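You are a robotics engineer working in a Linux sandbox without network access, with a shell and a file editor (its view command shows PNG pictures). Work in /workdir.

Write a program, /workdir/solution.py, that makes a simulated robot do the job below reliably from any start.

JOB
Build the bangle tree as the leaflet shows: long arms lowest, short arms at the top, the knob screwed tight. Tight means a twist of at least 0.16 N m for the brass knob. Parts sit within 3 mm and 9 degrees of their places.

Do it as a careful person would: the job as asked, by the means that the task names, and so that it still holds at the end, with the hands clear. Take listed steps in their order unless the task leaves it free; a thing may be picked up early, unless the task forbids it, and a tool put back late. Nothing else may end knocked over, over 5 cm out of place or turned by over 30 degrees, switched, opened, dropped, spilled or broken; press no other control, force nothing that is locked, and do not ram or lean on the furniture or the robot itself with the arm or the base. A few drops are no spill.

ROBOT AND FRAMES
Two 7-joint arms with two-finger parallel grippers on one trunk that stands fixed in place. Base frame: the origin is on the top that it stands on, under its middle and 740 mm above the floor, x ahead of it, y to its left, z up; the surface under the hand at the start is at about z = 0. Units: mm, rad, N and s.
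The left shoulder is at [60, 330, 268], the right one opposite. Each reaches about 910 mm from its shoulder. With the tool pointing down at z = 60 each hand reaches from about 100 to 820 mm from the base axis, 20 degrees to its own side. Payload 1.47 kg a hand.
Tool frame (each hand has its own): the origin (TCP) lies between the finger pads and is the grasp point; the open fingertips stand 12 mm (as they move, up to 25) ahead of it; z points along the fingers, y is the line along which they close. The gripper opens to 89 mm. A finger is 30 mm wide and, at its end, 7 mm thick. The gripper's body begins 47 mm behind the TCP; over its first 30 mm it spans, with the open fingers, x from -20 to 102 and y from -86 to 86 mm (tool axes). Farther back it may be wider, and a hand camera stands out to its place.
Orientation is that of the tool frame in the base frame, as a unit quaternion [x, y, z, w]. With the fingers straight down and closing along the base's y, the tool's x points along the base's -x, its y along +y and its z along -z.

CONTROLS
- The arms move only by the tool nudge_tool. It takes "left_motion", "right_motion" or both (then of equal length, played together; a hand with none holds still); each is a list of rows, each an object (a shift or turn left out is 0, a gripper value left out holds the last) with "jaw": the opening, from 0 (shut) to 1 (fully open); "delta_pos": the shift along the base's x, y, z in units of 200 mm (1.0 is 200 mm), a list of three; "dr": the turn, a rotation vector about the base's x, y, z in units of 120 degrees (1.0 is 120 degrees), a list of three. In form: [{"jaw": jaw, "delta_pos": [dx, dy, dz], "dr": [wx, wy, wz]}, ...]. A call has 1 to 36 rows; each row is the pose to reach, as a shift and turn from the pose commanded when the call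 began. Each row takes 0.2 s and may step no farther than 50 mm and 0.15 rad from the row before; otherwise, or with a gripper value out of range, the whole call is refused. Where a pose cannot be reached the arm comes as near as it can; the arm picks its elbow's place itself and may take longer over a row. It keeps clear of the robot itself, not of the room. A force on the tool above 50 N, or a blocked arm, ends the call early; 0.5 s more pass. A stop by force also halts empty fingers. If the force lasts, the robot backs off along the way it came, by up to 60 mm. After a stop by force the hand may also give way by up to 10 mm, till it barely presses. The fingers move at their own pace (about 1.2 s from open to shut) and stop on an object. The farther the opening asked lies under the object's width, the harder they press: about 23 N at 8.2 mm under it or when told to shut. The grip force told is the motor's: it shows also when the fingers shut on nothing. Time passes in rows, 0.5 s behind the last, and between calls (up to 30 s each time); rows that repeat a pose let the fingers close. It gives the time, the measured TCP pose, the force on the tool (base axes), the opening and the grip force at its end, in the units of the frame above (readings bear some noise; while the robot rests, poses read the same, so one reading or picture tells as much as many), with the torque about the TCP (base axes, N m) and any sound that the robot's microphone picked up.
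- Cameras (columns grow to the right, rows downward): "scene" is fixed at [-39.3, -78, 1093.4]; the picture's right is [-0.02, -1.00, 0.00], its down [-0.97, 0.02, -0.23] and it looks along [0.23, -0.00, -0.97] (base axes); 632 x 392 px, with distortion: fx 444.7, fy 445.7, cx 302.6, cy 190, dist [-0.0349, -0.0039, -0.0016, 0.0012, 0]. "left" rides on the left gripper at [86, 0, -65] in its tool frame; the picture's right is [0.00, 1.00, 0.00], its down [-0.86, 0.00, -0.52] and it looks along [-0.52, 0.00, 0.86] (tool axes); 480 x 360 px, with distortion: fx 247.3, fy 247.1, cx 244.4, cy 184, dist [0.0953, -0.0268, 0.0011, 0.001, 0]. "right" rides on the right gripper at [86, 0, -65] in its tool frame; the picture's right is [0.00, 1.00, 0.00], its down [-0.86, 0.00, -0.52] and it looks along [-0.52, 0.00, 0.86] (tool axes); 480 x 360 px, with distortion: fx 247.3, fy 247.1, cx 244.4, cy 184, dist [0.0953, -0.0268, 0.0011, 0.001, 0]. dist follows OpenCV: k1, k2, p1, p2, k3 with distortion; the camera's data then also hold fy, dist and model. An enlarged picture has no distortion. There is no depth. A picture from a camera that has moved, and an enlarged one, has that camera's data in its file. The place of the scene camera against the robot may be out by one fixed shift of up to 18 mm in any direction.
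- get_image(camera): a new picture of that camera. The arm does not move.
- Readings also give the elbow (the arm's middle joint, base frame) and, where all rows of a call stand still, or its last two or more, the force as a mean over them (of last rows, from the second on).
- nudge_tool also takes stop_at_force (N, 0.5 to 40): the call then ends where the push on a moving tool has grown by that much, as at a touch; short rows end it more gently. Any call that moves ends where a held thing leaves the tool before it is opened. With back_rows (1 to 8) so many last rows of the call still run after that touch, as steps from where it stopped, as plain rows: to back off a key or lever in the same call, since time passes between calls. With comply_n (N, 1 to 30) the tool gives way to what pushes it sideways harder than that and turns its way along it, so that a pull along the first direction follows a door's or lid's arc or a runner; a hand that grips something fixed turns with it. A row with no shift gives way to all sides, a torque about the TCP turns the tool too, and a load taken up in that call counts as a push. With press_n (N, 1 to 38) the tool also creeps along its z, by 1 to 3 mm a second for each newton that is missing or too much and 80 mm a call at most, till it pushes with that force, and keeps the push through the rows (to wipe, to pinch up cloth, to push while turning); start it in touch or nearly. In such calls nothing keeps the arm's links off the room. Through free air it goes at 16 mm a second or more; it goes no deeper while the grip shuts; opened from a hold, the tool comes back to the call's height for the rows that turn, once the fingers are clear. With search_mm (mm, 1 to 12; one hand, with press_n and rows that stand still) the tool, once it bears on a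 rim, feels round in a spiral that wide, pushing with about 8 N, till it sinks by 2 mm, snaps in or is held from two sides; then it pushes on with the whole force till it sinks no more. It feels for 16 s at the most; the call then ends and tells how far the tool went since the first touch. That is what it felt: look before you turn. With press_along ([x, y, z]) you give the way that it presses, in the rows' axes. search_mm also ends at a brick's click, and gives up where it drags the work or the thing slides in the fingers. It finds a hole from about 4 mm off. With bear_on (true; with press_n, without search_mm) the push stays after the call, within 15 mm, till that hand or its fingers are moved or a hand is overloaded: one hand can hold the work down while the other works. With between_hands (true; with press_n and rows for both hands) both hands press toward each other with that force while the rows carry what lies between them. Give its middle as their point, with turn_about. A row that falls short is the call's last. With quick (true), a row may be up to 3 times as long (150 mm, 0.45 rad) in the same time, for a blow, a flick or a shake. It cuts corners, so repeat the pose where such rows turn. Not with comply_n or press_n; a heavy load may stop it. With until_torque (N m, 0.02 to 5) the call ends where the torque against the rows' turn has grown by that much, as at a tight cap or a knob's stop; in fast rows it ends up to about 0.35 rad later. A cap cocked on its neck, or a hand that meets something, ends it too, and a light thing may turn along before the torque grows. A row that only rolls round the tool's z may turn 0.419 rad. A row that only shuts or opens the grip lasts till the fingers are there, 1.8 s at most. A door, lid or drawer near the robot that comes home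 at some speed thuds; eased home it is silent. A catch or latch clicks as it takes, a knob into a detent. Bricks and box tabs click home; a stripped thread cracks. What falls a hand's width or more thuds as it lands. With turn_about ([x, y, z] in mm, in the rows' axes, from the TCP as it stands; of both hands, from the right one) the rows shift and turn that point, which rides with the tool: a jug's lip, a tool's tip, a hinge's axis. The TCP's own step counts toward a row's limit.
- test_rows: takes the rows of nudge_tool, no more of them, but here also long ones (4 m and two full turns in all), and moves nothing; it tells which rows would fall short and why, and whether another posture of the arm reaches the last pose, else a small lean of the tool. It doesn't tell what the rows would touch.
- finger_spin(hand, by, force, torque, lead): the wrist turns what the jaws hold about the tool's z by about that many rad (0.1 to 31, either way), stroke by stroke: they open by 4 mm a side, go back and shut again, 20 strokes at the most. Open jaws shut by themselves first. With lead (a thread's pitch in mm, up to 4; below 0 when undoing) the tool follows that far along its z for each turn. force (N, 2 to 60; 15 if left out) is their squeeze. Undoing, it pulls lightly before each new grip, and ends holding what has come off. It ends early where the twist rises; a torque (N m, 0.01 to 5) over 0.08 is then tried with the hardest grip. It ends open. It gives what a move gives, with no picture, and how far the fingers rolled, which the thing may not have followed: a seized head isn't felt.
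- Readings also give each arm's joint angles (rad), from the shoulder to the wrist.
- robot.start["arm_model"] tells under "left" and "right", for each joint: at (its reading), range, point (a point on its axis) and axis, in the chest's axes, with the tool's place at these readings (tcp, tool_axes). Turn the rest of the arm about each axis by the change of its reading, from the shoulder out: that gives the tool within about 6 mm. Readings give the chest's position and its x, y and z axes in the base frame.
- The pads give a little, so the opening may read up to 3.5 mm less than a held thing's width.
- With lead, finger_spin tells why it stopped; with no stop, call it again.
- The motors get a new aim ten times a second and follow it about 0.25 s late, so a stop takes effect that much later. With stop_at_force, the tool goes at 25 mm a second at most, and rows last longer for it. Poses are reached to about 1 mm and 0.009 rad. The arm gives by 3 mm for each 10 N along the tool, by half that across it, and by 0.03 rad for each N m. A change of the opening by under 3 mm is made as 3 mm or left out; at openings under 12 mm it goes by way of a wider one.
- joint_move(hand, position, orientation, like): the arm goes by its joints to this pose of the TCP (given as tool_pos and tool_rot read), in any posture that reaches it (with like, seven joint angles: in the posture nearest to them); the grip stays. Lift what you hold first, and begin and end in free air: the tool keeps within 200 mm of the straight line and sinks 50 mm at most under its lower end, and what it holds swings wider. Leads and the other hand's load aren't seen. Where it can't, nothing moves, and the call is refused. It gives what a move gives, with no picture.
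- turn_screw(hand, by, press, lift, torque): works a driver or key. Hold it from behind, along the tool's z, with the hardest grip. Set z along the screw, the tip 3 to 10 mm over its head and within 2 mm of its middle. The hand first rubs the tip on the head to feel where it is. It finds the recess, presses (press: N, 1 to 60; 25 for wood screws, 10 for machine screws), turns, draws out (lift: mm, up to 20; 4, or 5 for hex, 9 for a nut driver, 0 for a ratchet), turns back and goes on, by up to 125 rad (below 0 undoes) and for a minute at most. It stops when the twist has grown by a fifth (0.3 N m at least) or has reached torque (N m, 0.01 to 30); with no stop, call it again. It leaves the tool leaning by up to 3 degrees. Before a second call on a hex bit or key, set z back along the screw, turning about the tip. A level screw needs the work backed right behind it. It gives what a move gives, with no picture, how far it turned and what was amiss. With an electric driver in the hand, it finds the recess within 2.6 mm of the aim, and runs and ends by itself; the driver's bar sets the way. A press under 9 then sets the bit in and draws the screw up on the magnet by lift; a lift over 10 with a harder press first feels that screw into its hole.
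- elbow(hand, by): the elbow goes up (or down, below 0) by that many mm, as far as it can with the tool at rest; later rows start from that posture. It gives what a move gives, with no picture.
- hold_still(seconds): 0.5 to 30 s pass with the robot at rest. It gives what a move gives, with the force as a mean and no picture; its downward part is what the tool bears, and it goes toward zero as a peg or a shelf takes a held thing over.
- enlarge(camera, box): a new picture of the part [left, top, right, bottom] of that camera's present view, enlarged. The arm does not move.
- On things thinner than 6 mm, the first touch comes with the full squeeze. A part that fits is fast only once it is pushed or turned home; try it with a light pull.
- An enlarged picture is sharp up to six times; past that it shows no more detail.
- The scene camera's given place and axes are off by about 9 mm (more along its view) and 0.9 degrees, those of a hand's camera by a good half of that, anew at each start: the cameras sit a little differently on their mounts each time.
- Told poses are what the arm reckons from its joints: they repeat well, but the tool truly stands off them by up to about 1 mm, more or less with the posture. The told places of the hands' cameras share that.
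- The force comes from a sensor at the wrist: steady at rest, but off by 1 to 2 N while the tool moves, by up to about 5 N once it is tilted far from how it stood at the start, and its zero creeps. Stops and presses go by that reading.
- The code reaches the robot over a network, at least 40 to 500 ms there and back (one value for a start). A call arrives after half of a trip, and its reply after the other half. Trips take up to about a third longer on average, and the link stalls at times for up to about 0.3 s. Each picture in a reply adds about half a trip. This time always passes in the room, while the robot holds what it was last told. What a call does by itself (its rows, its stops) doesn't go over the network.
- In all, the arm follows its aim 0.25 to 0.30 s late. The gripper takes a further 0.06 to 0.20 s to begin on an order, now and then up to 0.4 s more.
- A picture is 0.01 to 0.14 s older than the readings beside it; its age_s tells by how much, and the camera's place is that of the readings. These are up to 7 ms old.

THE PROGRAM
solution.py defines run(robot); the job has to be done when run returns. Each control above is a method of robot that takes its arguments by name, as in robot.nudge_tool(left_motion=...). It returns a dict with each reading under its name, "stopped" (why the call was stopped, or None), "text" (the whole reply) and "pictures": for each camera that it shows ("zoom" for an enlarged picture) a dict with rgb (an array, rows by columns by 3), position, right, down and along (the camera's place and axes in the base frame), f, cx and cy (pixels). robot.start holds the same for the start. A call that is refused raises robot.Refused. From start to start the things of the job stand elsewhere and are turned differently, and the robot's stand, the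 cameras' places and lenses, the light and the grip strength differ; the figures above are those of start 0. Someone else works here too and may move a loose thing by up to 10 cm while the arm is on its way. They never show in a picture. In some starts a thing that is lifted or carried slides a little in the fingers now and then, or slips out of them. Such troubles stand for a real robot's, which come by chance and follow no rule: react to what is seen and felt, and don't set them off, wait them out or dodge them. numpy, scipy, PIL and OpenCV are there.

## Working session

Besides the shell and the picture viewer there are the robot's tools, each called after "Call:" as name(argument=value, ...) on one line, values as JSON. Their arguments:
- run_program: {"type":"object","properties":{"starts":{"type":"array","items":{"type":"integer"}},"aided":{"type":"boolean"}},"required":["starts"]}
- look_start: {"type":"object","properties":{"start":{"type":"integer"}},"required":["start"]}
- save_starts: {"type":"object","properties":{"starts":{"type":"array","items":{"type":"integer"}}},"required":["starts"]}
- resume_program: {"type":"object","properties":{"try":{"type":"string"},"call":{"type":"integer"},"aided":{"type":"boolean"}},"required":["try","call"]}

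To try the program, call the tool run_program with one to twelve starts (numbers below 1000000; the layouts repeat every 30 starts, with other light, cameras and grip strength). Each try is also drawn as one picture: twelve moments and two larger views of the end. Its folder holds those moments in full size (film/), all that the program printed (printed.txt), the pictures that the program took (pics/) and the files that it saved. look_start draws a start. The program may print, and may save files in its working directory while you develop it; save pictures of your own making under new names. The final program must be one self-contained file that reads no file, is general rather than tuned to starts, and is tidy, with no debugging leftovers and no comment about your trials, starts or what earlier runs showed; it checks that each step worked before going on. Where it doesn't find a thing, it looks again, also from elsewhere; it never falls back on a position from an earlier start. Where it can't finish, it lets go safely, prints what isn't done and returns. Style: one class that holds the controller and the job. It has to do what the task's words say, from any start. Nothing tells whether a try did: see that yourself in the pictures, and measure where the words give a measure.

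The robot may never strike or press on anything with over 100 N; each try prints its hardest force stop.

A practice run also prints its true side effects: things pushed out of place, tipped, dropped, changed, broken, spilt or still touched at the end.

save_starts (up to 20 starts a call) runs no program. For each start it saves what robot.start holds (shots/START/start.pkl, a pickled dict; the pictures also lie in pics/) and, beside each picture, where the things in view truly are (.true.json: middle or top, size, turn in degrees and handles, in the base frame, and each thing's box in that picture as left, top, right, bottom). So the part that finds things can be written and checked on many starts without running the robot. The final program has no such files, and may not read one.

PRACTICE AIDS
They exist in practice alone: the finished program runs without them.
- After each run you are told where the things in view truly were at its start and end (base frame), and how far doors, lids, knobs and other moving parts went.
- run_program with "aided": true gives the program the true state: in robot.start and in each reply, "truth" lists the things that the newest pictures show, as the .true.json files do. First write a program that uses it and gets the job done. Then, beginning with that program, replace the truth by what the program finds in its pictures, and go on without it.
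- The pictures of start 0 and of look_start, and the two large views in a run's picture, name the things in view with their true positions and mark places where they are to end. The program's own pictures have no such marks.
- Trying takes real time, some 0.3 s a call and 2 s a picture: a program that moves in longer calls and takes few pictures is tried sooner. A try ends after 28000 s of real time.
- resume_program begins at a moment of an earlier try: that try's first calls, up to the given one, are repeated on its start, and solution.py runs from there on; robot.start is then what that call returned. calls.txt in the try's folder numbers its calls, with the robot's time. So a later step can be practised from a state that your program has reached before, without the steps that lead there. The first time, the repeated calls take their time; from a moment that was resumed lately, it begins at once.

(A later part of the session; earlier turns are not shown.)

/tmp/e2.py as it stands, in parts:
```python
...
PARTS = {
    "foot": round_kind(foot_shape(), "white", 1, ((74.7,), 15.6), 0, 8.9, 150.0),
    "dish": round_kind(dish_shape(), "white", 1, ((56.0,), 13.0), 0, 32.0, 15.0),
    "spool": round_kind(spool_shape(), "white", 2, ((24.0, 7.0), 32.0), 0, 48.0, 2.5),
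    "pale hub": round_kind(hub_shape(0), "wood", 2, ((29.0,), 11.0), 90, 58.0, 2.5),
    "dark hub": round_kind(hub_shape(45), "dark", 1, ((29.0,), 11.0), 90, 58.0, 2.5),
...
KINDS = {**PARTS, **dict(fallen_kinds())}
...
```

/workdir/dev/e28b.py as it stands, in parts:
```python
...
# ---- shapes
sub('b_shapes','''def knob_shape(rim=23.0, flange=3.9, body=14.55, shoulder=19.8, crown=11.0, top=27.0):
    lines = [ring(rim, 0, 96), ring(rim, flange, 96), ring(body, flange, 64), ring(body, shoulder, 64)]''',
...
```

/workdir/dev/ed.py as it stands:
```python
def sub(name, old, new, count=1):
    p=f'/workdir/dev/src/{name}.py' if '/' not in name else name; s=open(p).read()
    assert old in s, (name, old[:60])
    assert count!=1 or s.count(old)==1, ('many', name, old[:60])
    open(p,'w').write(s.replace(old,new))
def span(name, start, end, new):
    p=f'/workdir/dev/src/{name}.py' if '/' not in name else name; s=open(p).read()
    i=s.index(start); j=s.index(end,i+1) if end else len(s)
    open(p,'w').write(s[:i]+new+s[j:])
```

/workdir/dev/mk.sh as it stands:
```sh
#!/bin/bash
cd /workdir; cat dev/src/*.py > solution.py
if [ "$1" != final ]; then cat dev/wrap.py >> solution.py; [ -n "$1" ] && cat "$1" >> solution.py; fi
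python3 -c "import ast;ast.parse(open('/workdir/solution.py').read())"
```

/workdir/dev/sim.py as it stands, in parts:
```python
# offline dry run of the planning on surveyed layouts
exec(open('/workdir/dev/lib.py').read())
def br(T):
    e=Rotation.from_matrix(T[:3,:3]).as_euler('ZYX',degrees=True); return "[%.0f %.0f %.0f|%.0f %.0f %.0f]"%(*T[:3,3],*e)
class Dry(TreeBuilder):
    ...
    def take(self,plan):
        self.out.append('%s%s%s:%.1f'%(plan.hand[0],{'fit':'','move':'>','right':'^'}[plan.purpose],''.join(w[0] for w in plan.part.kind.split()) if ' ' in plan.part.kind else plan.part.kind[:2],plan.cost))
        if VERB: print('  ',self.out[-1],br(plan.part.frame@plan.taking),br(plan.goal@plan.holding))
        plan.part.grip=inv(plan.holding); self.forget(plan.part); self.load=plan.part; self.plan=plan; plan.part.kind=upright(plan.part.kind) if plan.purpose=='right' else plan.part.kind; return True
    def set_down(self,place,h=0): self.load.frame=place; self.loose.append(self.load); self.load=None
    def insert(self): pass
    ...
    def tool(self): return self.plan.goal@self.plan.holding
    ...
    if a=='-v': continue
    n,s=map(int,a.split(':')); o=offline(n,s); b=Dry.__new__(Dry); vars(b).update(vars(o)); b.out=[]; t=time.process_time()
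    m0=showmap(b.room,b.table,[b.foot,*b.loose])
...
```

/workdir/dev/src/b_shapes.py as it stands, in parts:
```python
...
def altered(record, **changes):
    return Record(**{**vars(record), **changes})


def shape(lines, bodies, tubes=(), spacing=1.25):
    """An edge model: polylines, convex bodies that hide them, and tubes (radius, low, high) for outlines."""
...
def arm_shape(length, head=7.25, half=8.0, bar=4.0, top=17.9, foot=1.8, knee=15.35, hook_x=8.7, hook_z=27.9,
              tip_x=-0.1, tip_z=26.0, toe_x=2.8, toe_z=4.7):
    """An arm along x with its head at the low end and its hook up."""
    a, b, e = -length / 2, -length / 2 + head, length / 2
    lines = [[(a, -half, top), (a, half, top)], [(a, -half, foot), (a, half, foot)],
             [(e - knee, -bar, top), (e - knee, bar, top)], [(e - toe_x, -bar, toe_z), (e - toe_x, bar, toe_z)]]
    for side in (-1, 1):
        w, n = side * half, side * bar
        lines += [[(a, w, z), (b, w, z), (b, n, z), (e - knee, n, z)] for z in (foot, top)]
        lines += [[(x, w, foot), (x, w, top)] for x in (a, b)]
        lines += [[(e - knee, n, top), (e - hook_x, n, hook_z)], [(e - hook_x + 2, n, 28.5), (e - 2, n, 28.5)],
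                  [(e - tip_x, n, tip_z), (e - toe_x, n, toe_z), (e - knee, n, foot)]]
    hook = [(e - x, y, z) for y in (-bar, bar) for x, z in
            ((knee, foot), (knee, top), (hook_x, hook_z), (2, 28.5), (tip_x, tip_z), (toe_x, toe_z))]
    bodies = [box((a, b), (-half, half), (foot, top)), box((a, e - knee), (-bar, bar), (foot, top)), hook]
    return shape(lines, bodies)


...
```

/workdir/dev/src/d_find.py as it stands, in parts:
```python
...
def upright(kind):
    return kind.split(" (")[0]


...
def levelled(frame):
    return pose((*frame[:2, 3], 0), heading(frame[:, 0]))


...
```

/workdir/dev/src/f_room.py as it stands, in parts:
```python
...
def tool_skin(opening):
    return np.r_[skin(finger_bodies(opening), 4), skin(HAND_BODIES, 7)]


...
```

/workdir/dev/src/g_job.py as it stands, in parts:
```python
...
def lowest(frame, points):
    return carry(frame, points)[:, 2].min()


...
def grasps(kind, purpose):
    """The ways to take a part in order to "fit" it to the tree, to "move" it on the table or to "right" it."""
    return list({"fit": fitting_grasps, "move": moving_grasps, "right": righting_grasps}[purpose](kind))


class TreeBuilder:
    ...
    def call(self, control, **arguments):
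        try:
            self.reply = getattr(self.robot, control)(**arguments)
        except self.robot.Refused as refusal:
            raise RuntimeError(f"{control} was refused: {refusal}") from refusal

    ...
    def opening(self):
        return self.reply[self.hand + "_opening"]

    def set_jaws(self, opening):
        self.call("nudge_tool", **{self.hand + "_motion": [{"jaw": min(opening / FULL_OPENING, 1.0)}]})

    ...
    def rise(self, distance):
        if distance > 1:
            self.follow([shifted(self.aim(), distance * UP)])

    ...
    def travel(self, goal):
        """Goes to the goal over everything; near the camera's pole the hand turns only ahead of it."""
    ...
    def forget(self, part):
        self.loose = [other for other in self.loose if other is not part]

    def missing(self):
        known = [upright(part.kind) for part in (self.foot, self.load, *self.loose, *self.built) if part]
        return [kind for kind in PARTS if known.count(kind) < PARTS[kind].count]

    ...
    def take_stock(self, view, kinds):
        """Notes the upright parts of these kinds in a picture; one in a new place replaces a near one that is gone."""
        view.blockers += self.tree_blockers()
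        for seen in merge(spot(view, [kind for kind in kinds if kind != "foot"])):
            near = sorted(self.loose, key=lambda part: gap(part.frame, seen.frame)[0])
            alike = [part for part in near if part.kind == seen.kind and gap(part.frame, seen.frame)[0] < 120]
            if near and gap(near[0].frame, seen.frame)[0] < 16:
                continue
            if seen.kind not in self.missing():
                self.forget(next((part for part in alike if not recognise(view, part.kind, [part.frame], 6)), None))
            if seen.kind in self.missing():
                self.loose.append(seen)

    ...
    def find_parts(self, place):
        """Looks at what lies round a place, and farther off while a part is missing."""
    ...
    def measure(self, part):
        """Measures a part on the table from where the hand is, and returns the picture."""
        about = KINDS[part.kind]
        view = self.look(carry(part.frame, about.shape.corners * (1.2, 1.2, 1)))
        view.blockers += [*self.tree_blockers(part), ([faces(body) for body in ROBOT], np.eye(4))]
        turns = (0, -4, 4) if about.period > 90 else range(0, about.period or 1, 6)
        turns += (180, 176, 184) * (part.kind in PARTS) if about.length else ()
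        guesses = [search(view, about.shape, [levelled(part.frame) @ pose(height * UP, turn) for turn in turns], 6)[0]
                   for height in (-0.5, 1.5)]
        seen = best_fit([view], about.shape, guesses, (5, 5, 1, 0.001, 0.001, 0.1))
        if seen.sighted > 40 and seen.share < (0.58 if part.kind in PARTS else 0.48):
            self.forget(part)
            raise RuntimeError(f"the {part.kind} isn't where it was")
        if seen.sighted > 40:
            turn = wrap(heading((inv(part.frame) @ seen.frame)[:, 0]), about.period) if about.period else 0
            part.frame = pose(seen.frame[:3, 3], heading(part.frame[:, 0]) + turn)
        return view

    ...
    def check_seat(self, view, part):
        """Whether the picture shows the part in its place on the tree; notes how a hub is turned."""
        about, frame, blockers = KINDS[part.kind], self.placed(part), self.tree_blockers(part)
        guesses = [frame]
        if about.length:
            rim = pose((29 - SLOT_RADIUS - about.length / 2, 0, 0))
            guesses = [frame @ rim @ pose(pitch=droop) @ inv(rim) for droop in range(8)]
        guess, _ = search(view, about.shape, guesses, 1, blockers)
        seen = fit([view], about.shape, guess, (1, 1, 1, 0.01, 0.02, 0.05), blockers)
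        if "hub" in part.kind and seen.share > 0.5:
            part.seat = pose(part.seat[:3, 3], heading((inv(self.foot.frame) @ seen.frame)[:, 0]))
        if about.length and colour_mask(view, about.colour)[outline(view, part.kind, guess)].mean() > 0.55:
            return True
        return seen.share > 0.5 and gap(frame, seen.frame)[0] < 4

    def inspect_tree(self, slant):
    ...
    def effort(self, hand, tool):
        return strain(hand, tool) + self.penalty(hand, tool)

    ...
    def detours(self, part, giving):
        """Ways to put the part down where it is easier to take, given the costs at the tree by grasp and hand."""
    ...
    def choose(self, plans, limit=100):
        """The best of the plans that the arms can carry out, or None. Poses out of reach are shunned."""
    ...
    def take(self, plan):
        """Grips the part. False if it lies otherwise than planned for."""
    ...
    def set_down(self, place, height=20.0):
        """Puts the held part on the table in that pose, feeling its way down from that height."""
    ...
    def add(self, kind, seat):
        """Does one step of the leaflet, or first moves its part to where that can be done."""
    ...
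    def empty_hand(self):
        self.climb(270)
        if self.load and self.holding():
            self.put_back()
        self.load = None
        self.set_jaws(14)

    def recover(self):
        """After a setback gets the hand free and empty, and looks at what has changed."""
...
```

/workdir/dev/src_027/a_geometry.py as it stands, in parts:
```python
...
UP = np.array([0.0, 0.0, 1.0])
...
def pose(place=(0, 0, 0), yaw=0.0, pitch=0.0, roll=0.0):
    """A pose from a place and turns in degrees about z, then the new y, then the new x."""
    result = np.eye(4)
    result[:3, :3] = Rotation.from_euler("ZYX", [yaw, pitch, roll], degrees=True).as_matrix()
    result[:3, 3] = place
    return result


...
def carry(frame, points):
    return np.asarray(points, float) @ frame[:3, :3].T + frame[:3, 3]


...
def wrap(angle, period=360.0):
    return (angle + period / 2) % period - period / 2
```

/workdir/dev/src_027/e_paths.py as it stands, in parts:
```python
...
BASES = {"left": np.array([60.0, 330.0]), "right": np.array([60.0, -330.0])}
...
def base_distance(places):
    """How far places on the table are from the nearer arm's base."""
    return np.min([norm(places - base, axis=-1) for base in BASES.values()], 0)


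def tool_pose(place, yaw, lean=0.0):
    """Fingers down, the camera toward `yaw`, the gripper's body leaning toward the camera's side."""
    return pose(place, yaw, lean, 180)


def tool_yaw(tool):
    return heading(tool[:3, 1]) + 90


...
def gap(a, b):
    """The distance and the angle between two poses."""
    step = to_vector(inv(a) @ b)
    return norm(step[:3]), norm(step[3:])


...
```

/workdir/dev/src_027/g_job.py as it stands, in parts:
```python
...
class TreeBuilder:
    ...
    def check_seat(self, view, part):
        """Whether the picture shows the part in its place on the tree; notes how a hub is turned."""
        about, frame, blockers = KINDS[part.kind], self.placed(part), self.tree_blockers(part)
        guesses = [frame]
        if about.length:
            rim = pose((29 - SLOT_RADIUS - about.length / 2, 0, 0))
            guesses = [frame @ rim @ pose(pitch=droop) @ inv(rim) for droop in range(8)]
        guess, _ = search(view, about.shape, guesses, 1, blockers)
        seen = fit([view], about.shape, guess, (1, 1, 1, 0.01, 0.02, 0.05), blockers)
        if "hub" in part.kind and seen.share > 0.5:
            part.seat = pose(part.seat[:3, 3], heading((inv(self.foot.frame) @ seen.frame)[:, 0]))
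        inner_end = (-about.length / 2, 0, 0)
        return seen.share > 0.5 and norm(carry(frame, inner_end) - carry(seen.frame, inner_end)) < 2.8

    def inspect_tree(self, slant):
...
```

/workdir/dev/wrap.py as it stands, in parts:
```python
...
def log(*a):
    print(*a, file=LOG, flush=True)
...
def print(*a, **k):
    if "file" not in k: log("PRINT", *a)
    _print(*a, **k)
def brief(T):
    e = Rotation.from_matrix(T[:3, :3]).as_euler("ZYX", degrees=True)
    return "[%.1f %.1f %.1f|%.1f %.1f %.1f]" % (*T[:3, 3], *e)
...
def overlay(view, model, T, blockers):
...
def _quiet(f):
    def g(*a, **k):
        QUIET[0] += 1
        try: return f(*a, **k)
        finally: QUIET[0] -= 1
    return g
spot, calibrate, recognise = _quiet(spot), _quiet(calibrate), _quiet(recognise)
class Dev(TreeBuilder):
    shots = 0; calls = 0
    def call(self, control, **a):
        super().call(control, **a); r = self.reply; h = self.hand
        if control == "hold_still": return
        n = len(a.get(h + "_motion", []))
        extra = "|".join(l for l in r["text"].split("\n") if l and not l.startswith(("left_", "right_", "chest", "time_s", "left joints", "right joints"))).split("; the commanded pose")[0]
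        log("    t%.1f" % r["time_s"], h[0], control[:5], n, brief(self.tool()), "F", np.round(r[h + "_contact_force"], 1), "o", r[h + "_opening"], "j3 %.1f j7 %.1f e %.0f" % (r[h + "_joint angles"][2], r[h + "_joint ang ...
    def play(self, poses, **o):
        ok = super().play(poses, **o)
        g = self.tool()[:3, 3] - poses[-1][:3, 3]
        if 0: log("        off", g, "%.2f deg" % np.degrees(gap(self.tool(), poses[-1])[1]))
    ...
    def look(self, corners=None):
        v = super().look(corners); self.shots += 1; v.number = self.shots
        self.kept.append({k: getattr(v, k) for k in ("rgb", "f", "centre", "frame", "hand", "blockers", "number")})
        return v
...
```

```bash
cd /workdir && cat > dev/e28d.py <<'E'
import sys; sys.path.insert(0,'/workdir/dev')
from ed import *
G='g_job'
sub(G,'''        turns = (0, -4, 4) if about.period > 90 else range(0, about.period or 1, 6)
        turns += (180, 176, 184) * (part.kind in PARTS) if about.length else ()
''','''        turns = (0, -4, 4) if about.period > 90 else range(0, about.period or 1, 6)
        if about.length and part.kind in PARTS:
            turns += (180, 176, 184)
''')
sub(G,'''        return seen.share > 0.5 and gap(frame, seen.frame)[0] < 4
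''','''        inner_end = (-about.length / 2, 0, 0)
        return seen.share > 0.5 and norm(carry(frame, inner_end) - carry(seen.frame, inner_end)) < 2.8
''')
sub(G,'''            if near and gap(near[0].frame, seen.frame)[0] < 16:
                continue
''','''            if near and gap(near[0].frame, seen.frame)[0] < 16:
                near[0].frame = seen.frame if near[0].kind == seen.kind else near[0].frame
                continue
''')
W='/workdir/dev/wrap.py'
sub(W,'("rgb", "f", "centre", "frame", "hand", "blockers", "number")','("rgb", "f", "centre", "frame", "hand", "blockers", "number", "tool")')
sub(W,'''spot, calibrate, recognise = _quiet(spot), _quiet(calibrate), _quiet(recognise)
''','''spot, calibrate, recognise = _quiet(spot), _quiet(calibrate), _quiet(recognise)
_votes, _identify, _overlap = end_votes, identify, overlap
def end_votes(view, *a):
    r = _votes(view, *a); log("      votes", view.number, r); return r
def overlap(view, kind, frame):
    r = _overlap(view, kind, frame); log("      lie", kind, "%.2f" % r, brief(frame)); return r
def identify(view, kind, guess):
    r = _identify(view, kind, guess)
    log("      identify", view.number, kind, brief(guess), "->", r and (r.kind, brief(r.frame), "%.2f" % r.merit))
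    if r and not KINDS[r.kind].askew: overlay(view, KINDS[r.kind].shape, r.frame, ())
    return r
''')
sub(W,'''"o", r[h + "_opening"],''','''"M %.2f" % (np.array(r[h + "_moment"]) @ self.tool()[:3, 1]), "o", r[h + "_opening"],''')
S='/workdir/dev/sim.py'
sub(S,'''; plan.part.kind=upright(plan.part.kind) if plan.purpose=='right' else plan.part.kind''','''; self.right=plan.purpose=='right\'''')
sub(S,'''self.load.frame=place;''','''self.load.kind=upright(self.load.kind) if self.right else self.load.kind; self.load.frame=levelled(place);''')
sub(S,'''b.out=[];''','''b.out=[]; b.reply={h+'_joint angles':[0]*7 for h in BASES};''')
E
python3 dev/e28d.py; cd dev; cat > t29.py <<'E'
from lib import *
for k in KINDS:
    if 'medium' in k or 'long' in k or 'dark hub (up' in k: continue
    for p in ('fit','move') if k in PARTS else ('move',) if KINDS[k].askew else ('move','right'):
        t=time.process_time(); W=grasps(k,p); print(k,p,len(W),'%.2fs'%(time.process_time()-t))
        if p=='right':
            seen=set()
            for w in sorted(W,key=lambda w:w.cost):
                key=(round(br and np.degrees(np.arcsin(w.taking[2,0])),0),round(np.degrees(np.arcsin((w.turning@w.taking)[2,0]))))
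                if key in seen or len(seen)>4: continue
                seen.add(key); print('     %.1f'%w.cost,br(w.taking),br(w.turning@w.holding),'drop %.0f'%lowest(w.turning,KINDS[k].shape.corners),'hand %.0f'%lowest(w.taking,tool_skin(round(w.opening))))
E
python3 t29.py; python3 sim.py 27:1 27:19 27:28
```

```text
foot fit 144 0.02s
foot move 24 0.00s
dish fit 144 0.02s
dish move 192 0.03s
spool fit 144 0.02s
spool move 192 0.02s
pale hub fit 144 0.02s
pale hub move 192 0.03s
dark hub fit 144 0.02s
dark hub move 192 0.02s
knob fit 24 0.00s
knob move 192 0.02s
short arm fit 30 0.00s
short arm move 792 0.20s
spool (on its side) move 16 0.00s
spool (on its side) right 66 0.07s
     1.1 [3.3 0.0 33.0|0.0 20.0 180.0] [-31.0 -0.0 27.5|0.0 -55.0 180.0] drop 0 hand 10
     1.4 [0.0 0.0 33.6|0.0 0.0 180.0] [-29.1 -0.0 30.6|0.0 -60.0 180.0] drop 0 hand 14
     1.7 [6.1 0.0 31.3|0.0 40.0 180.0] [-28.7 -0.0 29.5|0.0 -35.0 180.0] drop 0 hand 7
     1.7 [6.1 -0.0 31.3|180.0 -40.0 180.0] [-28.7 0.0 29.5|180.0 35.0 180.0] drop 0 hand 7
     2.1 [-6.1 -0.0 31.3|180.0 40.0 180.0] [31.3 0.0 28.1|180.0 -50.0 180.0] drop 6 hand 7
knob (on its side) move 16 0.00s
knob (on its side) right 17 0.06s
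     3.6 [6.3 0.0 29.1|0.0 40.0 180.0] [-29.1 -0.0 28.3|0.0 -50.0 180.0] drop 10 hand 4
     4.0 [3.3 0.0 30.8|0.0 20.0 180.0] [-28.9 -0.0 27.6|0.0 -55.0 180.0] drop 6 hand 7
     4.1 [8.3 -0.0 26.8|180.0 -58.0 180.0] [-26.8 0.0 28.9|180.0 32.0 180.0] drop 9 hand 3
     4.3 [8.3 -0.0 26.8|180.0 -58.0 180.0] [-28.0 0.0 30.3|180.0 47.0 180.0] drop 18 hand 3
     4.5 [6.3 0.0 29.1|0.0 40.0 180.0] [-26.5 -0.0 28.9|0.0 -35.0 180.0] drop 5 hand 4
knob (upside down) move 192 0.03s
knob (upside down) right 12 0.06s
     12.0 [-0.0 -8.3 30.2|90.0 -58.0 180.0] [0.0 30.3 59.7|90.0 62.0 180.0] drop 34 hand 6
pale hub (upside down) move 192 0.03s
pale hub (upside down) right 12 0.11s
     11.5 [-0.0 -7.2 26.0|90.0 -58.0 180.0] [0.0 26.1 59.7|90.0 62.0 180.0] drop 31 hand 4
spool (askew) move 384 0.05s
dark hub (askew) move 384 0.05s
knob (askew) move 384 0.05s
short arm (on its left side) move 20 0.00s
short arm (on its left side) right 1 0.04s
     0.4 [-28.9 12.8 35.9|90.0 15.0 180.0] [-28.9 -31.3 30.0|90.0 -60.0 180.0] drop 0 hand 9
short arm (on its right side) move 20 0.00s
short arm (on its right side) right 1 0.00s
     0.4 [-28.9 -12.8 35.9|-90.0 15.0 180.0] [-28.9 31.3 30.0|-90.0 -60.0 180.0] drop 0 hand 9
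short arm (upside down) move 20 0.00s
short arm (upside down) right 40 0.05s
     0.8 [0.5 0.0 26.2|0.0 0.0 180.0] [0.5 18.5 30.9|0.0 0.0 135.0] drop 7 hand 2
     1.2 [6.8 0.0 29.4|0.0 15.0 180.0] [6.8 20.8 32.4|-10.7 10.5 134.0] drop 6 hand 2
     1.3 [6.8 -0.0 29.4|180.0 -15.0 180.0] [6.8 20.8 33.2|169.3 -10.5 -134.0] drop 7 hand 2
     1.7 [-11.6 -0.0 30.7|180.0 30.0 180.0] [-11.6 21.7 33.3|-157.8 20.7 -130.9] drop 6 hand 2
     1.8 [12.6 -0.0 30.7|180.0 -30.0 180.0] [12.6 21.7 34.1|157.8 -20.7 -130.9] drop 7 hand 2
short arm (askew) move 40 0.01sTraceback (most recent call last):
  File "/workdir/dev/sim.py", line 33, in <module>
    b.prepare_site(); m1=showmap(b.room,b.table,[b.foot,*b.loose]); ims+=[m0,m1]; b.build()
    ~~~~~~~~~~~~~~^^
  File "/workdir/dev/src/g_job.py", line 807, in prepare_site
    parts = [part for part in self.loose if self.in_the_way(part, grown(way))]
                                            ~~~~~~~~~~~~~~~^^^^^^^^^^^^^^^^^^
  File "/workdir/dev/src/g_job.py", line 692, in in_the_way
    points = carry(part.frame, part_skin(part.kind))
                               ~~~~~~~~~^^^^^^^^^^^
  File "/workdir/dev/src/f_room.py", line 122, in part_skin
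    return skin(KINDS[kind].shape.pieces, 5)
  File "/workdir/dev/src/f_room.py", line 95, in skin
    for a, b, c in corners[ConvexHull(corners).simplices]:
                   ~~~~~~~^^^^^^^^^^^^^^^^^^^^^^^^^^^^^^^
TypeError: only integer scalar arrays can be converted to a scalar index
```

```bash
cd /workdir && python3 - <<'E'
import sys; sys.path.insert(0,'/workdir/dev')
from ed import *
sub('b_shapes','''    hook = [(e - x, y, z) for y in (-bar, bar) for x, z in
            ((knee, foot), (knee, top), (hook_x, hook_z), (2, 28.5), (tip_x, tip_z), (toe_x, toe_z))]
''','''    profile = ((knee, foot), (knee, top), (hook_x, hook_z), (2, 28.5), (tip_x, tip_z), (toe_x, toe_z))
    hook = np.array([(e - x, y, z) for y in (-bar, bar) for x, z in profile])
''')
E
cd dev; (python3 sim.py 27:1 27:19 27:28 & python3 sim.py 27:3 27:18 26:9; wait)
```

```text
3 19 cpu 57 r>sp:2.9 r>dh:3.9 r>fo:1.5 FOOT[220 -625 0|-17 0 0] rdi:2.3 rph:1.5 rla:2.0 rla:4.1 r>la:6.4 rla:3.2 r>la:7.1 rla:3.5 rsp:7.1 rdh:2.3 rma:2.4 rma:2.9 rma:4.0 rma:4.8 rsp:6.9 rph:1.8 rsa:1.2 rsa:1.8 rsa:2.8 rsa:6.9 rkn:2.5
18 19 cpu 43 r>kn:5.6 rdi:2.1 rph:1.6 rla:1.6 rla:2.5 rla:2.8 lla:9.3 rsp:8.6 rdh:3.6 rma:1.2 rma:1.8 rma:2.7 r>ma:9.6 rma:1.3 rsp:6.0 rph:2.1 rsa:1.3 rsa:1.9 rsa:2.5 r>sa:11.8 rsa:1.9 rkn:2.5
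1 19 cpu 33 rdi:1.4 rph:1.3 rla:2.3 rla:2.7 rla:3.4 lla:3.1 rsp:8.6 rdh:1.9 rma:2.0 lma:2.7 lma:1.8 l>ma:10.7 lma:2.4 lsp:8.0 lph:1.6 lsa:1.6 lsa:2.2 lsa:4.3 l>sa:7.3 lsa:2.1 rkn:4.0
19 19 cpu 34 r>ma:6.3 rdi:1.7 rph:1.3 rla:1.6 rla:1.7 rla:2.1 r>fo:0.2 FOOT[357 -330 0|121 0 0] rla:11.2 rsp:7.1 rdh:1.9 rma:1.2 rma:1.7 rma:1.7 rma:4.5 rsp:6.1 rph:2.3 rsa:1.2 rsa:1.2 rsa:5.4 rsa:7.4 rkn:2.6
28 19 cpu 55 r>kn:3.6 r>ma:3.1 l>sa:9.5 rdi:2.8 rph:1.3 rla:2.6 rla:2.9 rla:6.0 lla:4.4 lsp:8.0 ldh:4.4 lma:1.4 lma:2.4 lma:2.9 lma:3.6 rsp:8.1 rph:4.0 lsa:2.8 lsa:2.6 lsa:4.0 l>sa:7.8 lsa:1.4 lkn:2.7Traceback (most recent call last):
  File "/workdir/dev/sim.py", line 30, in <module>
    n,s=map(int,a.split(':')); o=offline(n,s); b=Dry.__new__(Dry); vars(b).update(vars(o)); b.out=[]; b.reply={h+'_joint angles':[0]*7 for h in BASES}; t=time.process_time()
                                 ~~~~~~~^^^^^
  File "<string>", line 36, in offline
FileNotFoundError: [Errno 2] No such file or directory: '/workdir/runs/026_start9/survey.pkl'
```

```bash
cd /workdir && python3 - <<'E'
import json,glob
f=sorted(glob.glob('/workdir/shots/0/pics/*scene.true.json'))[0]; T=json.load(open(f))
print(type(T), (T if isinstance(T,list) else T.get('things',T))[:2] if True else '')
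E
cat > dev/job_drop.py <<'E'
def truth(d, name, place):
    T = d.truths
    near = sorted([t for t in T if np.hypot(*(np.array(t.get("middle", t.get("top", [0, 0, 0]))[:2]) - place[:2])) < 150 and name.split()[-1] in t["name"]], key=lambda t: np.hypot(*(np.array(t.get("middle", t.get("top"))[:2]) - place[:2])))
    return [{k: v for k, v in t.items() if k not in ("box", "handles")} for t in near[:1]]
def JOB(d):
    rng = np.random.default_rng(int(abs(d.robot.start["left_tool_pos"][0]) * 10))
    d.truths = []
    enlarge = d.robot.r.enlarge
    def attempt(f):
        try: return f()
        except RuntimeError as e:
            print("Setback:", e)
            try: d.recover()
            except RuntimeError as e: print("Setback:", e)
    attempt(d.advance)
    def fallen(): return [p for p in d.loose if p.kind not in PARTS]
    def drop(name, lean0, lean1, roll, height):
        log("STEP drop", name, lean0, lean1, roll, height)
        parts = sorted([p for p in d.loose if p.kind == name], key=lambda p: abs(base_distance(p.frame[:2, 3]) - 420) + 200 * rng.random())
        for part in parts[:2]:
            spots = [s for s in d.spots(part) if 330 < base_distance(s[:2, 3]) < 520]
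            def lean(T): return -np.degrees(np.arcsin(T[2, 0]))
            plans = [p for p in d.plans(part, spots, "move" if lean0 < -30 else "fit") if abs(lean(p.taking) - lean0) < 11]
            if lean0 < -30:
                ways = [w for w in grasps(name, "move") if abs(lean(w.taking) - lean0) < 11]; grasps_ = grasps(name, "move"); saved = grasps_[:]; grasps_[:] = ways
                plans = d.plans(part, spots, "move"); grasps_[:] = saved
            def over(p):
                g = p.goal @ p.holding
                return pose(p.goal[:3, 3] + (height + 30) * UP, tool_yaw(g), roll=roll) @ tool_pose((0, 0, 0), 0, lean1)
            for p in plans: p.cost += d.effort(p.hand, over(p))
            plan = d.choose([p for p in plans if p.cost < 60])
            if plan: break
        if not plan: return print("no plan", name)
        if not d.take(plan):
            return drop(name, lean0, lean1, roll, height)
        d.rise(60); d.travel(over(plan)); d.set_jaws(d.opening() + 25); d.load = None
        d.call("hold_still", seconds=2); place = d.tool()[:3, 3]
        before = {id(p) for p in d.loose}; keep = list(d.loose)
        d.empty_hand(); d.find_parts(place)
        new = [p for p in d.loose if id(p) not in before]
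        print("drop", name, lean0, lean1, roll, height, "->", [(p.kind, int(norm(p.frame[:2, 3] - place[:2]))) for p in new], "missing" * bool(d.missing()))
    def right():
        part = fallen()[0]; log("STEP right", part.kind); kind = part.kind
        plan = d.choose(d.detours(part, 0))
        if not plan: raise RuntimeError("no plan")
        if d.take(plan):
            before = {id(p) for p in d.loose}; keep = list(d.loose)
            d.set_down(plan.goal)
            print("  ", plan.purpose, "->", [(p.kind, int(norm(p.frame[:2, 3] - plan.goal[:2, 3]))) for p in d.loose if id(p) not in before], "missing" * bool(d.missing()))
    arms = ["long arm", "medium arm", "short arm"]; rng.shuffle(arms)
    tests = [(arms[0], 0, 0, 0, 120), (arms[1], 12, 12, 0, 200), (arms[2], -30, 55, 30, 90), (arms[0], 0, 0, 55, 70),
             ("spool", 32, -50, 0, 15), ("knob", 0, -60, 0, 60), (str(rng.choice(["pale hub", "dark hub"])), 40, -62, 0, 60), ("spool", 15, 15, 0, 150), ("pale hub", 15, 15, 0, 150)]
    for test in tests:
        attempt(lambda: drop(*test))
        for _ in range(4):
            if fallen(): attempt(right)
        for p in fallen(): d.forget(p); d.built_dummy = 1; d.loose.append(altered(p, kind=upright(p.kind)))
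E
dev/mk.sh dev/job_drop.py
```

```text
<class 'dict'> [{'name': 'marble foot', 'centre': [303.0, -72.0, 98.0], 'size': [150.0, 150.0, 196.0], 'yaw': 58.0, 'tilt': 0, 'foot_top_z': [0.0, 196.0], 'box': [265, 123, 324, 181]}, {'name': 'pin dish', 'centre': [429.0, -261.0, 20.0], 'size': [112.0, 112.0, 40.0], 'yaw': 165.0, 'tilt': 0, 'foot_top_z': [0.0, 40.0], 'box': [345, 83, 388, 125]}]
```

Call:
run_program(starts=[0,2,5,18])

```text
start 0: the program ran to its end; ended at 741 s after 501 calls; force stops 0; side effects: tree spool0 on the floor; picture: runs/028_start0/film.png
truly, at the start (base frame, mm): marble foot middle [303.0, -72.0, 98.0], turned 58.0 degrees; pin dish middle [429.0, -261.0, 20.0], turned 165.0 degrees; pale hub middle [118.0, -210.0, 11.0], turned 179.0 degrees; long arm middle [454.0, -16.0, 14.0], turned -113.0 degrees; long arm middle [391.0, 71.0, 14.0], turned 3.0 degrees; long arm middle [469.0, 154.0, 14.0], turned 4.0 degrees; long arm middle [541.0, 238.0, 14.0], turned 171.0 degrees; spool middle [551.0, -411.0, 16.0], turned -8.0 degrees; dark hub middle [248.0, -384.0, 11.0], turned 7.0 degrees; medium arm middle [426.0, 267.0, 14.0], turned -115.0 degrees; medium arm middle [331.0, 296.0, 14.0], turned -159.0 degrees; medium arm middle [122.0, -5.0, 14.0], turned -1.0 degrees; medium arm middle [121.0, 60.0, 14.0], turned 18.0 degrees; spool middle [219.0, -268.0, 16.0], turned -12.0 degrees; pale hub middle [301.0, -228.0, 11.0], turned 79.0 degrees; short arm middle [226.0, 81.0, 14.0], turned -29.0 degrees
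truly, at the end (base frame, mm): marble foot middle [303.0, -72.0, 98.0], turned 58.0 degrees; pin dish middle [429.0, -261.0, 20.0], turned 165.0 degrees; pale hub middle [118.0, -210.0, 11.0], turned 179.0 degrees; long arm middle [454.0, -16.0, 14.0], turned -113.0 degrees; long arm middle [471.0, 83.0, 14.0], turned -53.0 degrees; long arm middle [469.0, 154.0, 14.0], turned 4.0 degrees; long arm middle [364.0, 22.0, 14.0], turned 171.0 degrees; dark hub middle [380.0, -410.0, 13.0], turned -26.0 degrees; medium arm middle [426.0, 267.0, 14.0], turned -115.0 degrees; medium arm middle [331.0, 296.0, 14.0], turned -159.0 degrees; medium arm middle [183.0, -21.0, 14.0], turned -4.0 degrees; medium arm middle [121.0, 60.0, 14.0], turned 18.0 degrees; spool middle [219.0, -268.0, 16.0], turned -12.0 degrees; pale hub middle [511.0, -394.0, 11.0], turned 93.0 degrees; short arm middle [514.0, 247.0, 14.0], turned -27.0 degrees; short arm middle [348.0, 144.0, 14.0], turned 48.0 degrees
drop long arm 0 0 0 120 -> [('long arm', 16)] 
drop short arm 12 12 0 200 -> [('short arm', 8)] 
Setback: the fingers missed the medium arm
drop long arm 0 0 55 70 -> [('long arm', 10)] 
drop spool 32 -50 0 15 -> [('spool (on its side)', 9)] 
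   right -> [('spool', 26)] 
Setback: the right hand didn't get there: stopped in row 23 (right hand): the arm was blocked (hand on something outside); the commanded pose is now the measured one
drop dark hub 40 -62 0 60 -> [('dark hub (upside down)', 32)] 
   right -> [('dark hub', 36)] 
drop spool 15 15 0 150 -> [('spool', 385)] 
drop pale hub 15 15 0 150 -> [('pale hub', 11)]

start 2: the program ran to its end; ended at 559 s after 381 calls; force stops 0; side effects: none; picture: runs/028_start2/film.png
truly, at the start (base frame, mm): marble foot middle [280.0, -95.0, 98.0], turned -90.0 degrees; pin dish middle [371.0, -268.0, 20.0], turned -109.0 degrees; pale hub middle [150.0, -133.0, 11.0], turned 165.0 degrees; long arm middle [355.0, 59.0, 14.0], turned 5.0 degrees; long arm middle [337.0, 99.0, 14.0], turned -5.0 degrees; long arm middle [322.0, 200.0, 14.0], turned -10.0 degrees; long arm middle [463.0, 224.0, 14.0], turned 152.0 degrees; spool middle [412.0, -76.0, 16.0], turned 65.0 degrees; dark hub middle [481.0, -458.0, 11.0], turned -97.0 degrees; medium arm middle [472.0, 150.0, 14.0], turned -2.0 degrees; medium arm middle [304.0, 305.0, 14.0], turned 43.0 degrees; medium arm middle [364.0, 15.0, 14.0], turned 3.0 degrees; medium arm middle [141.0, 89.0, 14.0], turned -10.0 degrees; spool middle [199.0, -229.0, 16.0], turned 62.0 degrees; pale hub middle [317.0, -487.0, 11.0], turned 26.0 degrees; short arm middle [143.0, 153.0, 14.0], turned -14.0 degrees
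truly, at the end (base frame, mm): marble foot middle [280.0, -95.0, 98.0], turned -90.0 degrees; pin dish middle [371.0, -268.0, 20.0], turned -109.0 degrees; pale hub middle [258.0, 9.0, 11.0], turned 157.0 degrees; long arm middle [479.0, 353.0, 14.0], turned 130.0 degrees; long arm middle [337.0, 99.0, 14.0], turned -5.0 degrees; long arm middle [322.0, 200.0, 14.0], turned -10.0 degrees; long arm middle [463.0, 224.0, 14.0], turned 152.0 degrees; spool middle [536.0, 258.0, 16.0], turned 38.0 degrees; dark hub middle [481.0, -458.0, 11.0], turned -97.0 degrees; medium arm middle [472.0, 150.0, 14.0], turned -2.0 degrees; medium arm middle [304.0, 305.0, 14.0], turned 43.0 degrees; medium arm middle [364.0, 15.0, 14.0], turned 3.0 degrees; medium arm middle [141.0, 89.0, 14.0], turned -10.0 degrees; spool middle [199.0, -229.0, 16.0], turned 62.0 degrees; pale hub middle [368.0, -400.0, 11.0], turned 0.0 degrees; short arm middle [143.0, 153.0, 14.0], turned -14.0 degrees
drop long arm 0 0 0 120 -> [('long arm', 14)] 
no plan medium arm
drop short arm -30 55 30 90 -> [('short arm (on its right side)', 46)] 
   right -> [('short arm', 7)] 
drop long arm 0 0 55 70 -> [('long arm', 36)] 
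drop spool 32 -50 0 15 -> [('spool (on its side)', 2)] 
   right -> [('spool', 27)] 
no plan knob
drop pale hub 40 -62 0 60 -> [('pale hub', 60)] 
drop spool 15 15 0 150 -> [('spool', 4)] 
drop pale hub 15 15 0 150 -> [('pale hub', 35)]

start 5: the program ran to its end; ended at 847 s after 576 calls; force stops 0; side effects: none; picture: runs/028_start5/film.png
truly, at the start (base frame, mm): marble foot middle [275.0, -52.0, 98.0], turned 89.0 degrees; pin dish middle [428.0, -72.0, 20.0], turned 179.0 degrees; pale hub middle [124.0, 38.0, 11.0], turned 74.0 degrees; long arm middle [334.0, 131.0, 14.0], turned 124.0 degrees; long arm middle [415.0, 52.0, 14.0], turned -98.0 degrees; long arm middle [446.0, 217.0, 14.0], turned -37.0 degrees; long arm middle [321.0, 254.0, 14.0], turned -5.0 degrees; spool middle [175.0, -195.0, 16.0], turned 8.0 degrees; dark hub middle [431.0, -343.0, 11.0], turned 132.0 degrees; medium arm middle [337.0, 318.0, 14.0], turned 27.0 degrees; medium arm middle [445.0, 409.0, 14.0], turned -19.0 degrees; medium arm middle [145.0, 160.0, 14.0], turned -3.0 degrees; medium arm middle [237.0, 156.0, 14.0], turned 131.0 degrees; spool middle [265.0, -393.0, 16.0], turned -176.0 degrees; pale hub middle [270.0, -306.0, 11.0], turned -104.0 degrees; short arm middle [194.0, 242.0, 14.0], turned -28.0 degrees
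truly, at the end (base frame, mm): marble foot middle [275.0, -52.0, 98.0], turned 89.0 degrees; pin dish middle [428.0, -72.0, 20.0], turned 179.0 degrees; pale hub middle [405.0, -238.0, 11.0], turned 75.0 degrees; long arm middle [334.0, 131.0, 14.0], turned 124.0 degrees; long arm middle [520.0, 433.0, 14.0], turned -11.0 degrees; long arm middle [446.0, 217.0, 14.0], turned -37.0 degrees; long arm middle [321.0, 254.0, 14.0], turned -5.0 degrees; spool middle [430.0, -309.0, 16.0], turned -90.0 degrees; dark hub middle [504.0, -328.0, 11.0], turned 42.0 degrees; medium arm middle [335.0, 315.0, 14.0], turned 24.0 degrees; medium arm middle [434.0, 103.0, 14.0], turned 80.0 degrees; medium arm middle [145.0, 160.0, 14.0], turned -3.0 degrees; medium arm middle [237.0, 156.0, 14.0], turned 131.0 degrees; spool middle [265.0, -393.0, 16.0], turned -176.0 degrees; pale hub middle [270.0, -306.0, 11.0], turned -104.0 degrees; short arm middle [194.0, 242.0, 14.0], turned -28.0 degrees
drop medium arm 0 0 0 120 -> [('medium arm', 2)] 
Setback: the short arm isn't where it was
drop long arm -30 55 30 90 -> [('long arm (on its left side)', 78)] 
   move -> [('long arm (on its left side)', 0)] 
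   right -> [('long arm', 7)] 
drop medium arm 0 0 55 70 -> [('medium arm (on its right side)', 61)] 
   right -> [('medium arm', 7)] 
drop spool 32 -50 0 15 -> [('spool', 28)] 
drop knob 0 -60 0 60 -> [('knob (askew)', 32)] 
   move -> [('knob (on its side)', 2)] 
Setback: the knob (on its side) isn't where it was
   move -> [('knob (askew)', 0)] 
   move -> [('knob (askew)', 0)] 
drop dark hub 40 -62 0 60 -> [('dark hub', 63)] 
drop spool 15 15 0 150 -> [('spool', 51)] 
drop pale hub 15 15 0 150 -> [('pale hub', 39)]

start 18: the program ran to its end; ended at 799 s after 473 calls; force stops 0; side effects: none; picture: runs/028_start18/film.png
truly, at the start (base frame, mm): marble foot middle [365.0, -281.0, 98.0], turned 112.0 degrees; pin dish middle [335.0, -478.0, 20.0], turned 88.0 degrees; pale hub middle [148.0, -175.0, 11.0], turned 126.0 degrees; long arm middle [413.0, -106.0, 14.0], turned 40.0 degrees; long arm middle [378.0, -31.0, 14.0], turned 3.0 degrees; long arm middle [419.0, 14.0, 14.0], turned -1.0 degrees; long arm middle [421.0, 50.0, 14.0], turned 0.0 degrees; spool middle [148.0, -555.0, 16.0], turned 84.0 degrees; medium arm middle [481.0, 92.0, 14.0], turned 176.0 degrees; medium arm middle [310.0, 119.0, 14.0], turned 118.0 degrees; medium arm middle [255.0, -101.0, 14.0], turned 59.0 degrees; medium arm middle [81.0, -67.0, 14.0], turned 74.0 degrees; spool middle [253.0, -597.0, 16.0], turned -115.0 degrees; pale hub middle [482.0, -536.0, 11.0], turned 118.0 degrees; short arm middle [317.0, 13.0, 14.0], turned -6.0 degrees; short arm middle [203.0, 24.0, 14.0], turned -35.0 degrees
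truly, at the end (base frame, mm): marble foot middle [365.0, -281.0, 98.0], turned 112.0 degrees; pin dish middle [335.0, -478.0, 20.0], turned 88.0 degrees; pale hub middle [148.0, -175.0, 11.0], turned 126.0 degrees; long arm middle [436.0, -136.0, 14.0], turned 60.0 degrees; long arm middle [378.0, -26.0, 14.0], turned 11.0 degrees; long arm middle [419.0, 14.0, 14.0], turned -1.0 degrees; long arm middle [421.0, 50.0, 14.0], turned 0.0 degrees; dark hub middle [394.0, -628.0, 11.0], turned -125.0 degrees; medium arm middle [481.0, 92.0, 14.0], turned 176.0 degrees; medium arm middle [372.0, 147.0, 14.0], turned 99.0 degrees; medium arm middle [255.0, -101.0, 14.0], turned 59.0 degrees; medium arm middle [81.0, -67.0, 14.0], turned 74.0 degrees; spool middle [316.0, -155.0, 16.0], turned 97.0 degrees; pale hub middle [425.0, -413.0, 11.0], turned 121.0 degrees; short arm middle [535.0, -625.0, 14.0], turned -70.0 degrees; short arm middle [203.0, 24.0, 14.0], turned -35.0 degrees
drop long arm 0 0 0 120 -> [('long arm', 10)] 
Setback: the fingers missed the medium arm
drop short arm -30 55 30 90 -> [('short arm (on its left side)', 70)] 
   move -> [('short arm (on its left side)', 0)] 
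   right -> [('short arm', 6)] 
drop long arm 0 0 55 70 -> [('long arm (on its right side)', 86)] 
   right -> [('long arm', 6)] 
Setback: the right hand can't rise
no plan knob
drop dark hub 40 -62 0 60 -> [('dark hub (upside down)', 53)] 
   right -> [('dark hub', 26)] 
drop spool 15 15 0 150 -> [('spool', 27)] 
drop pale hub 15 15 0 150 -> [('pale hub', 18)]
```

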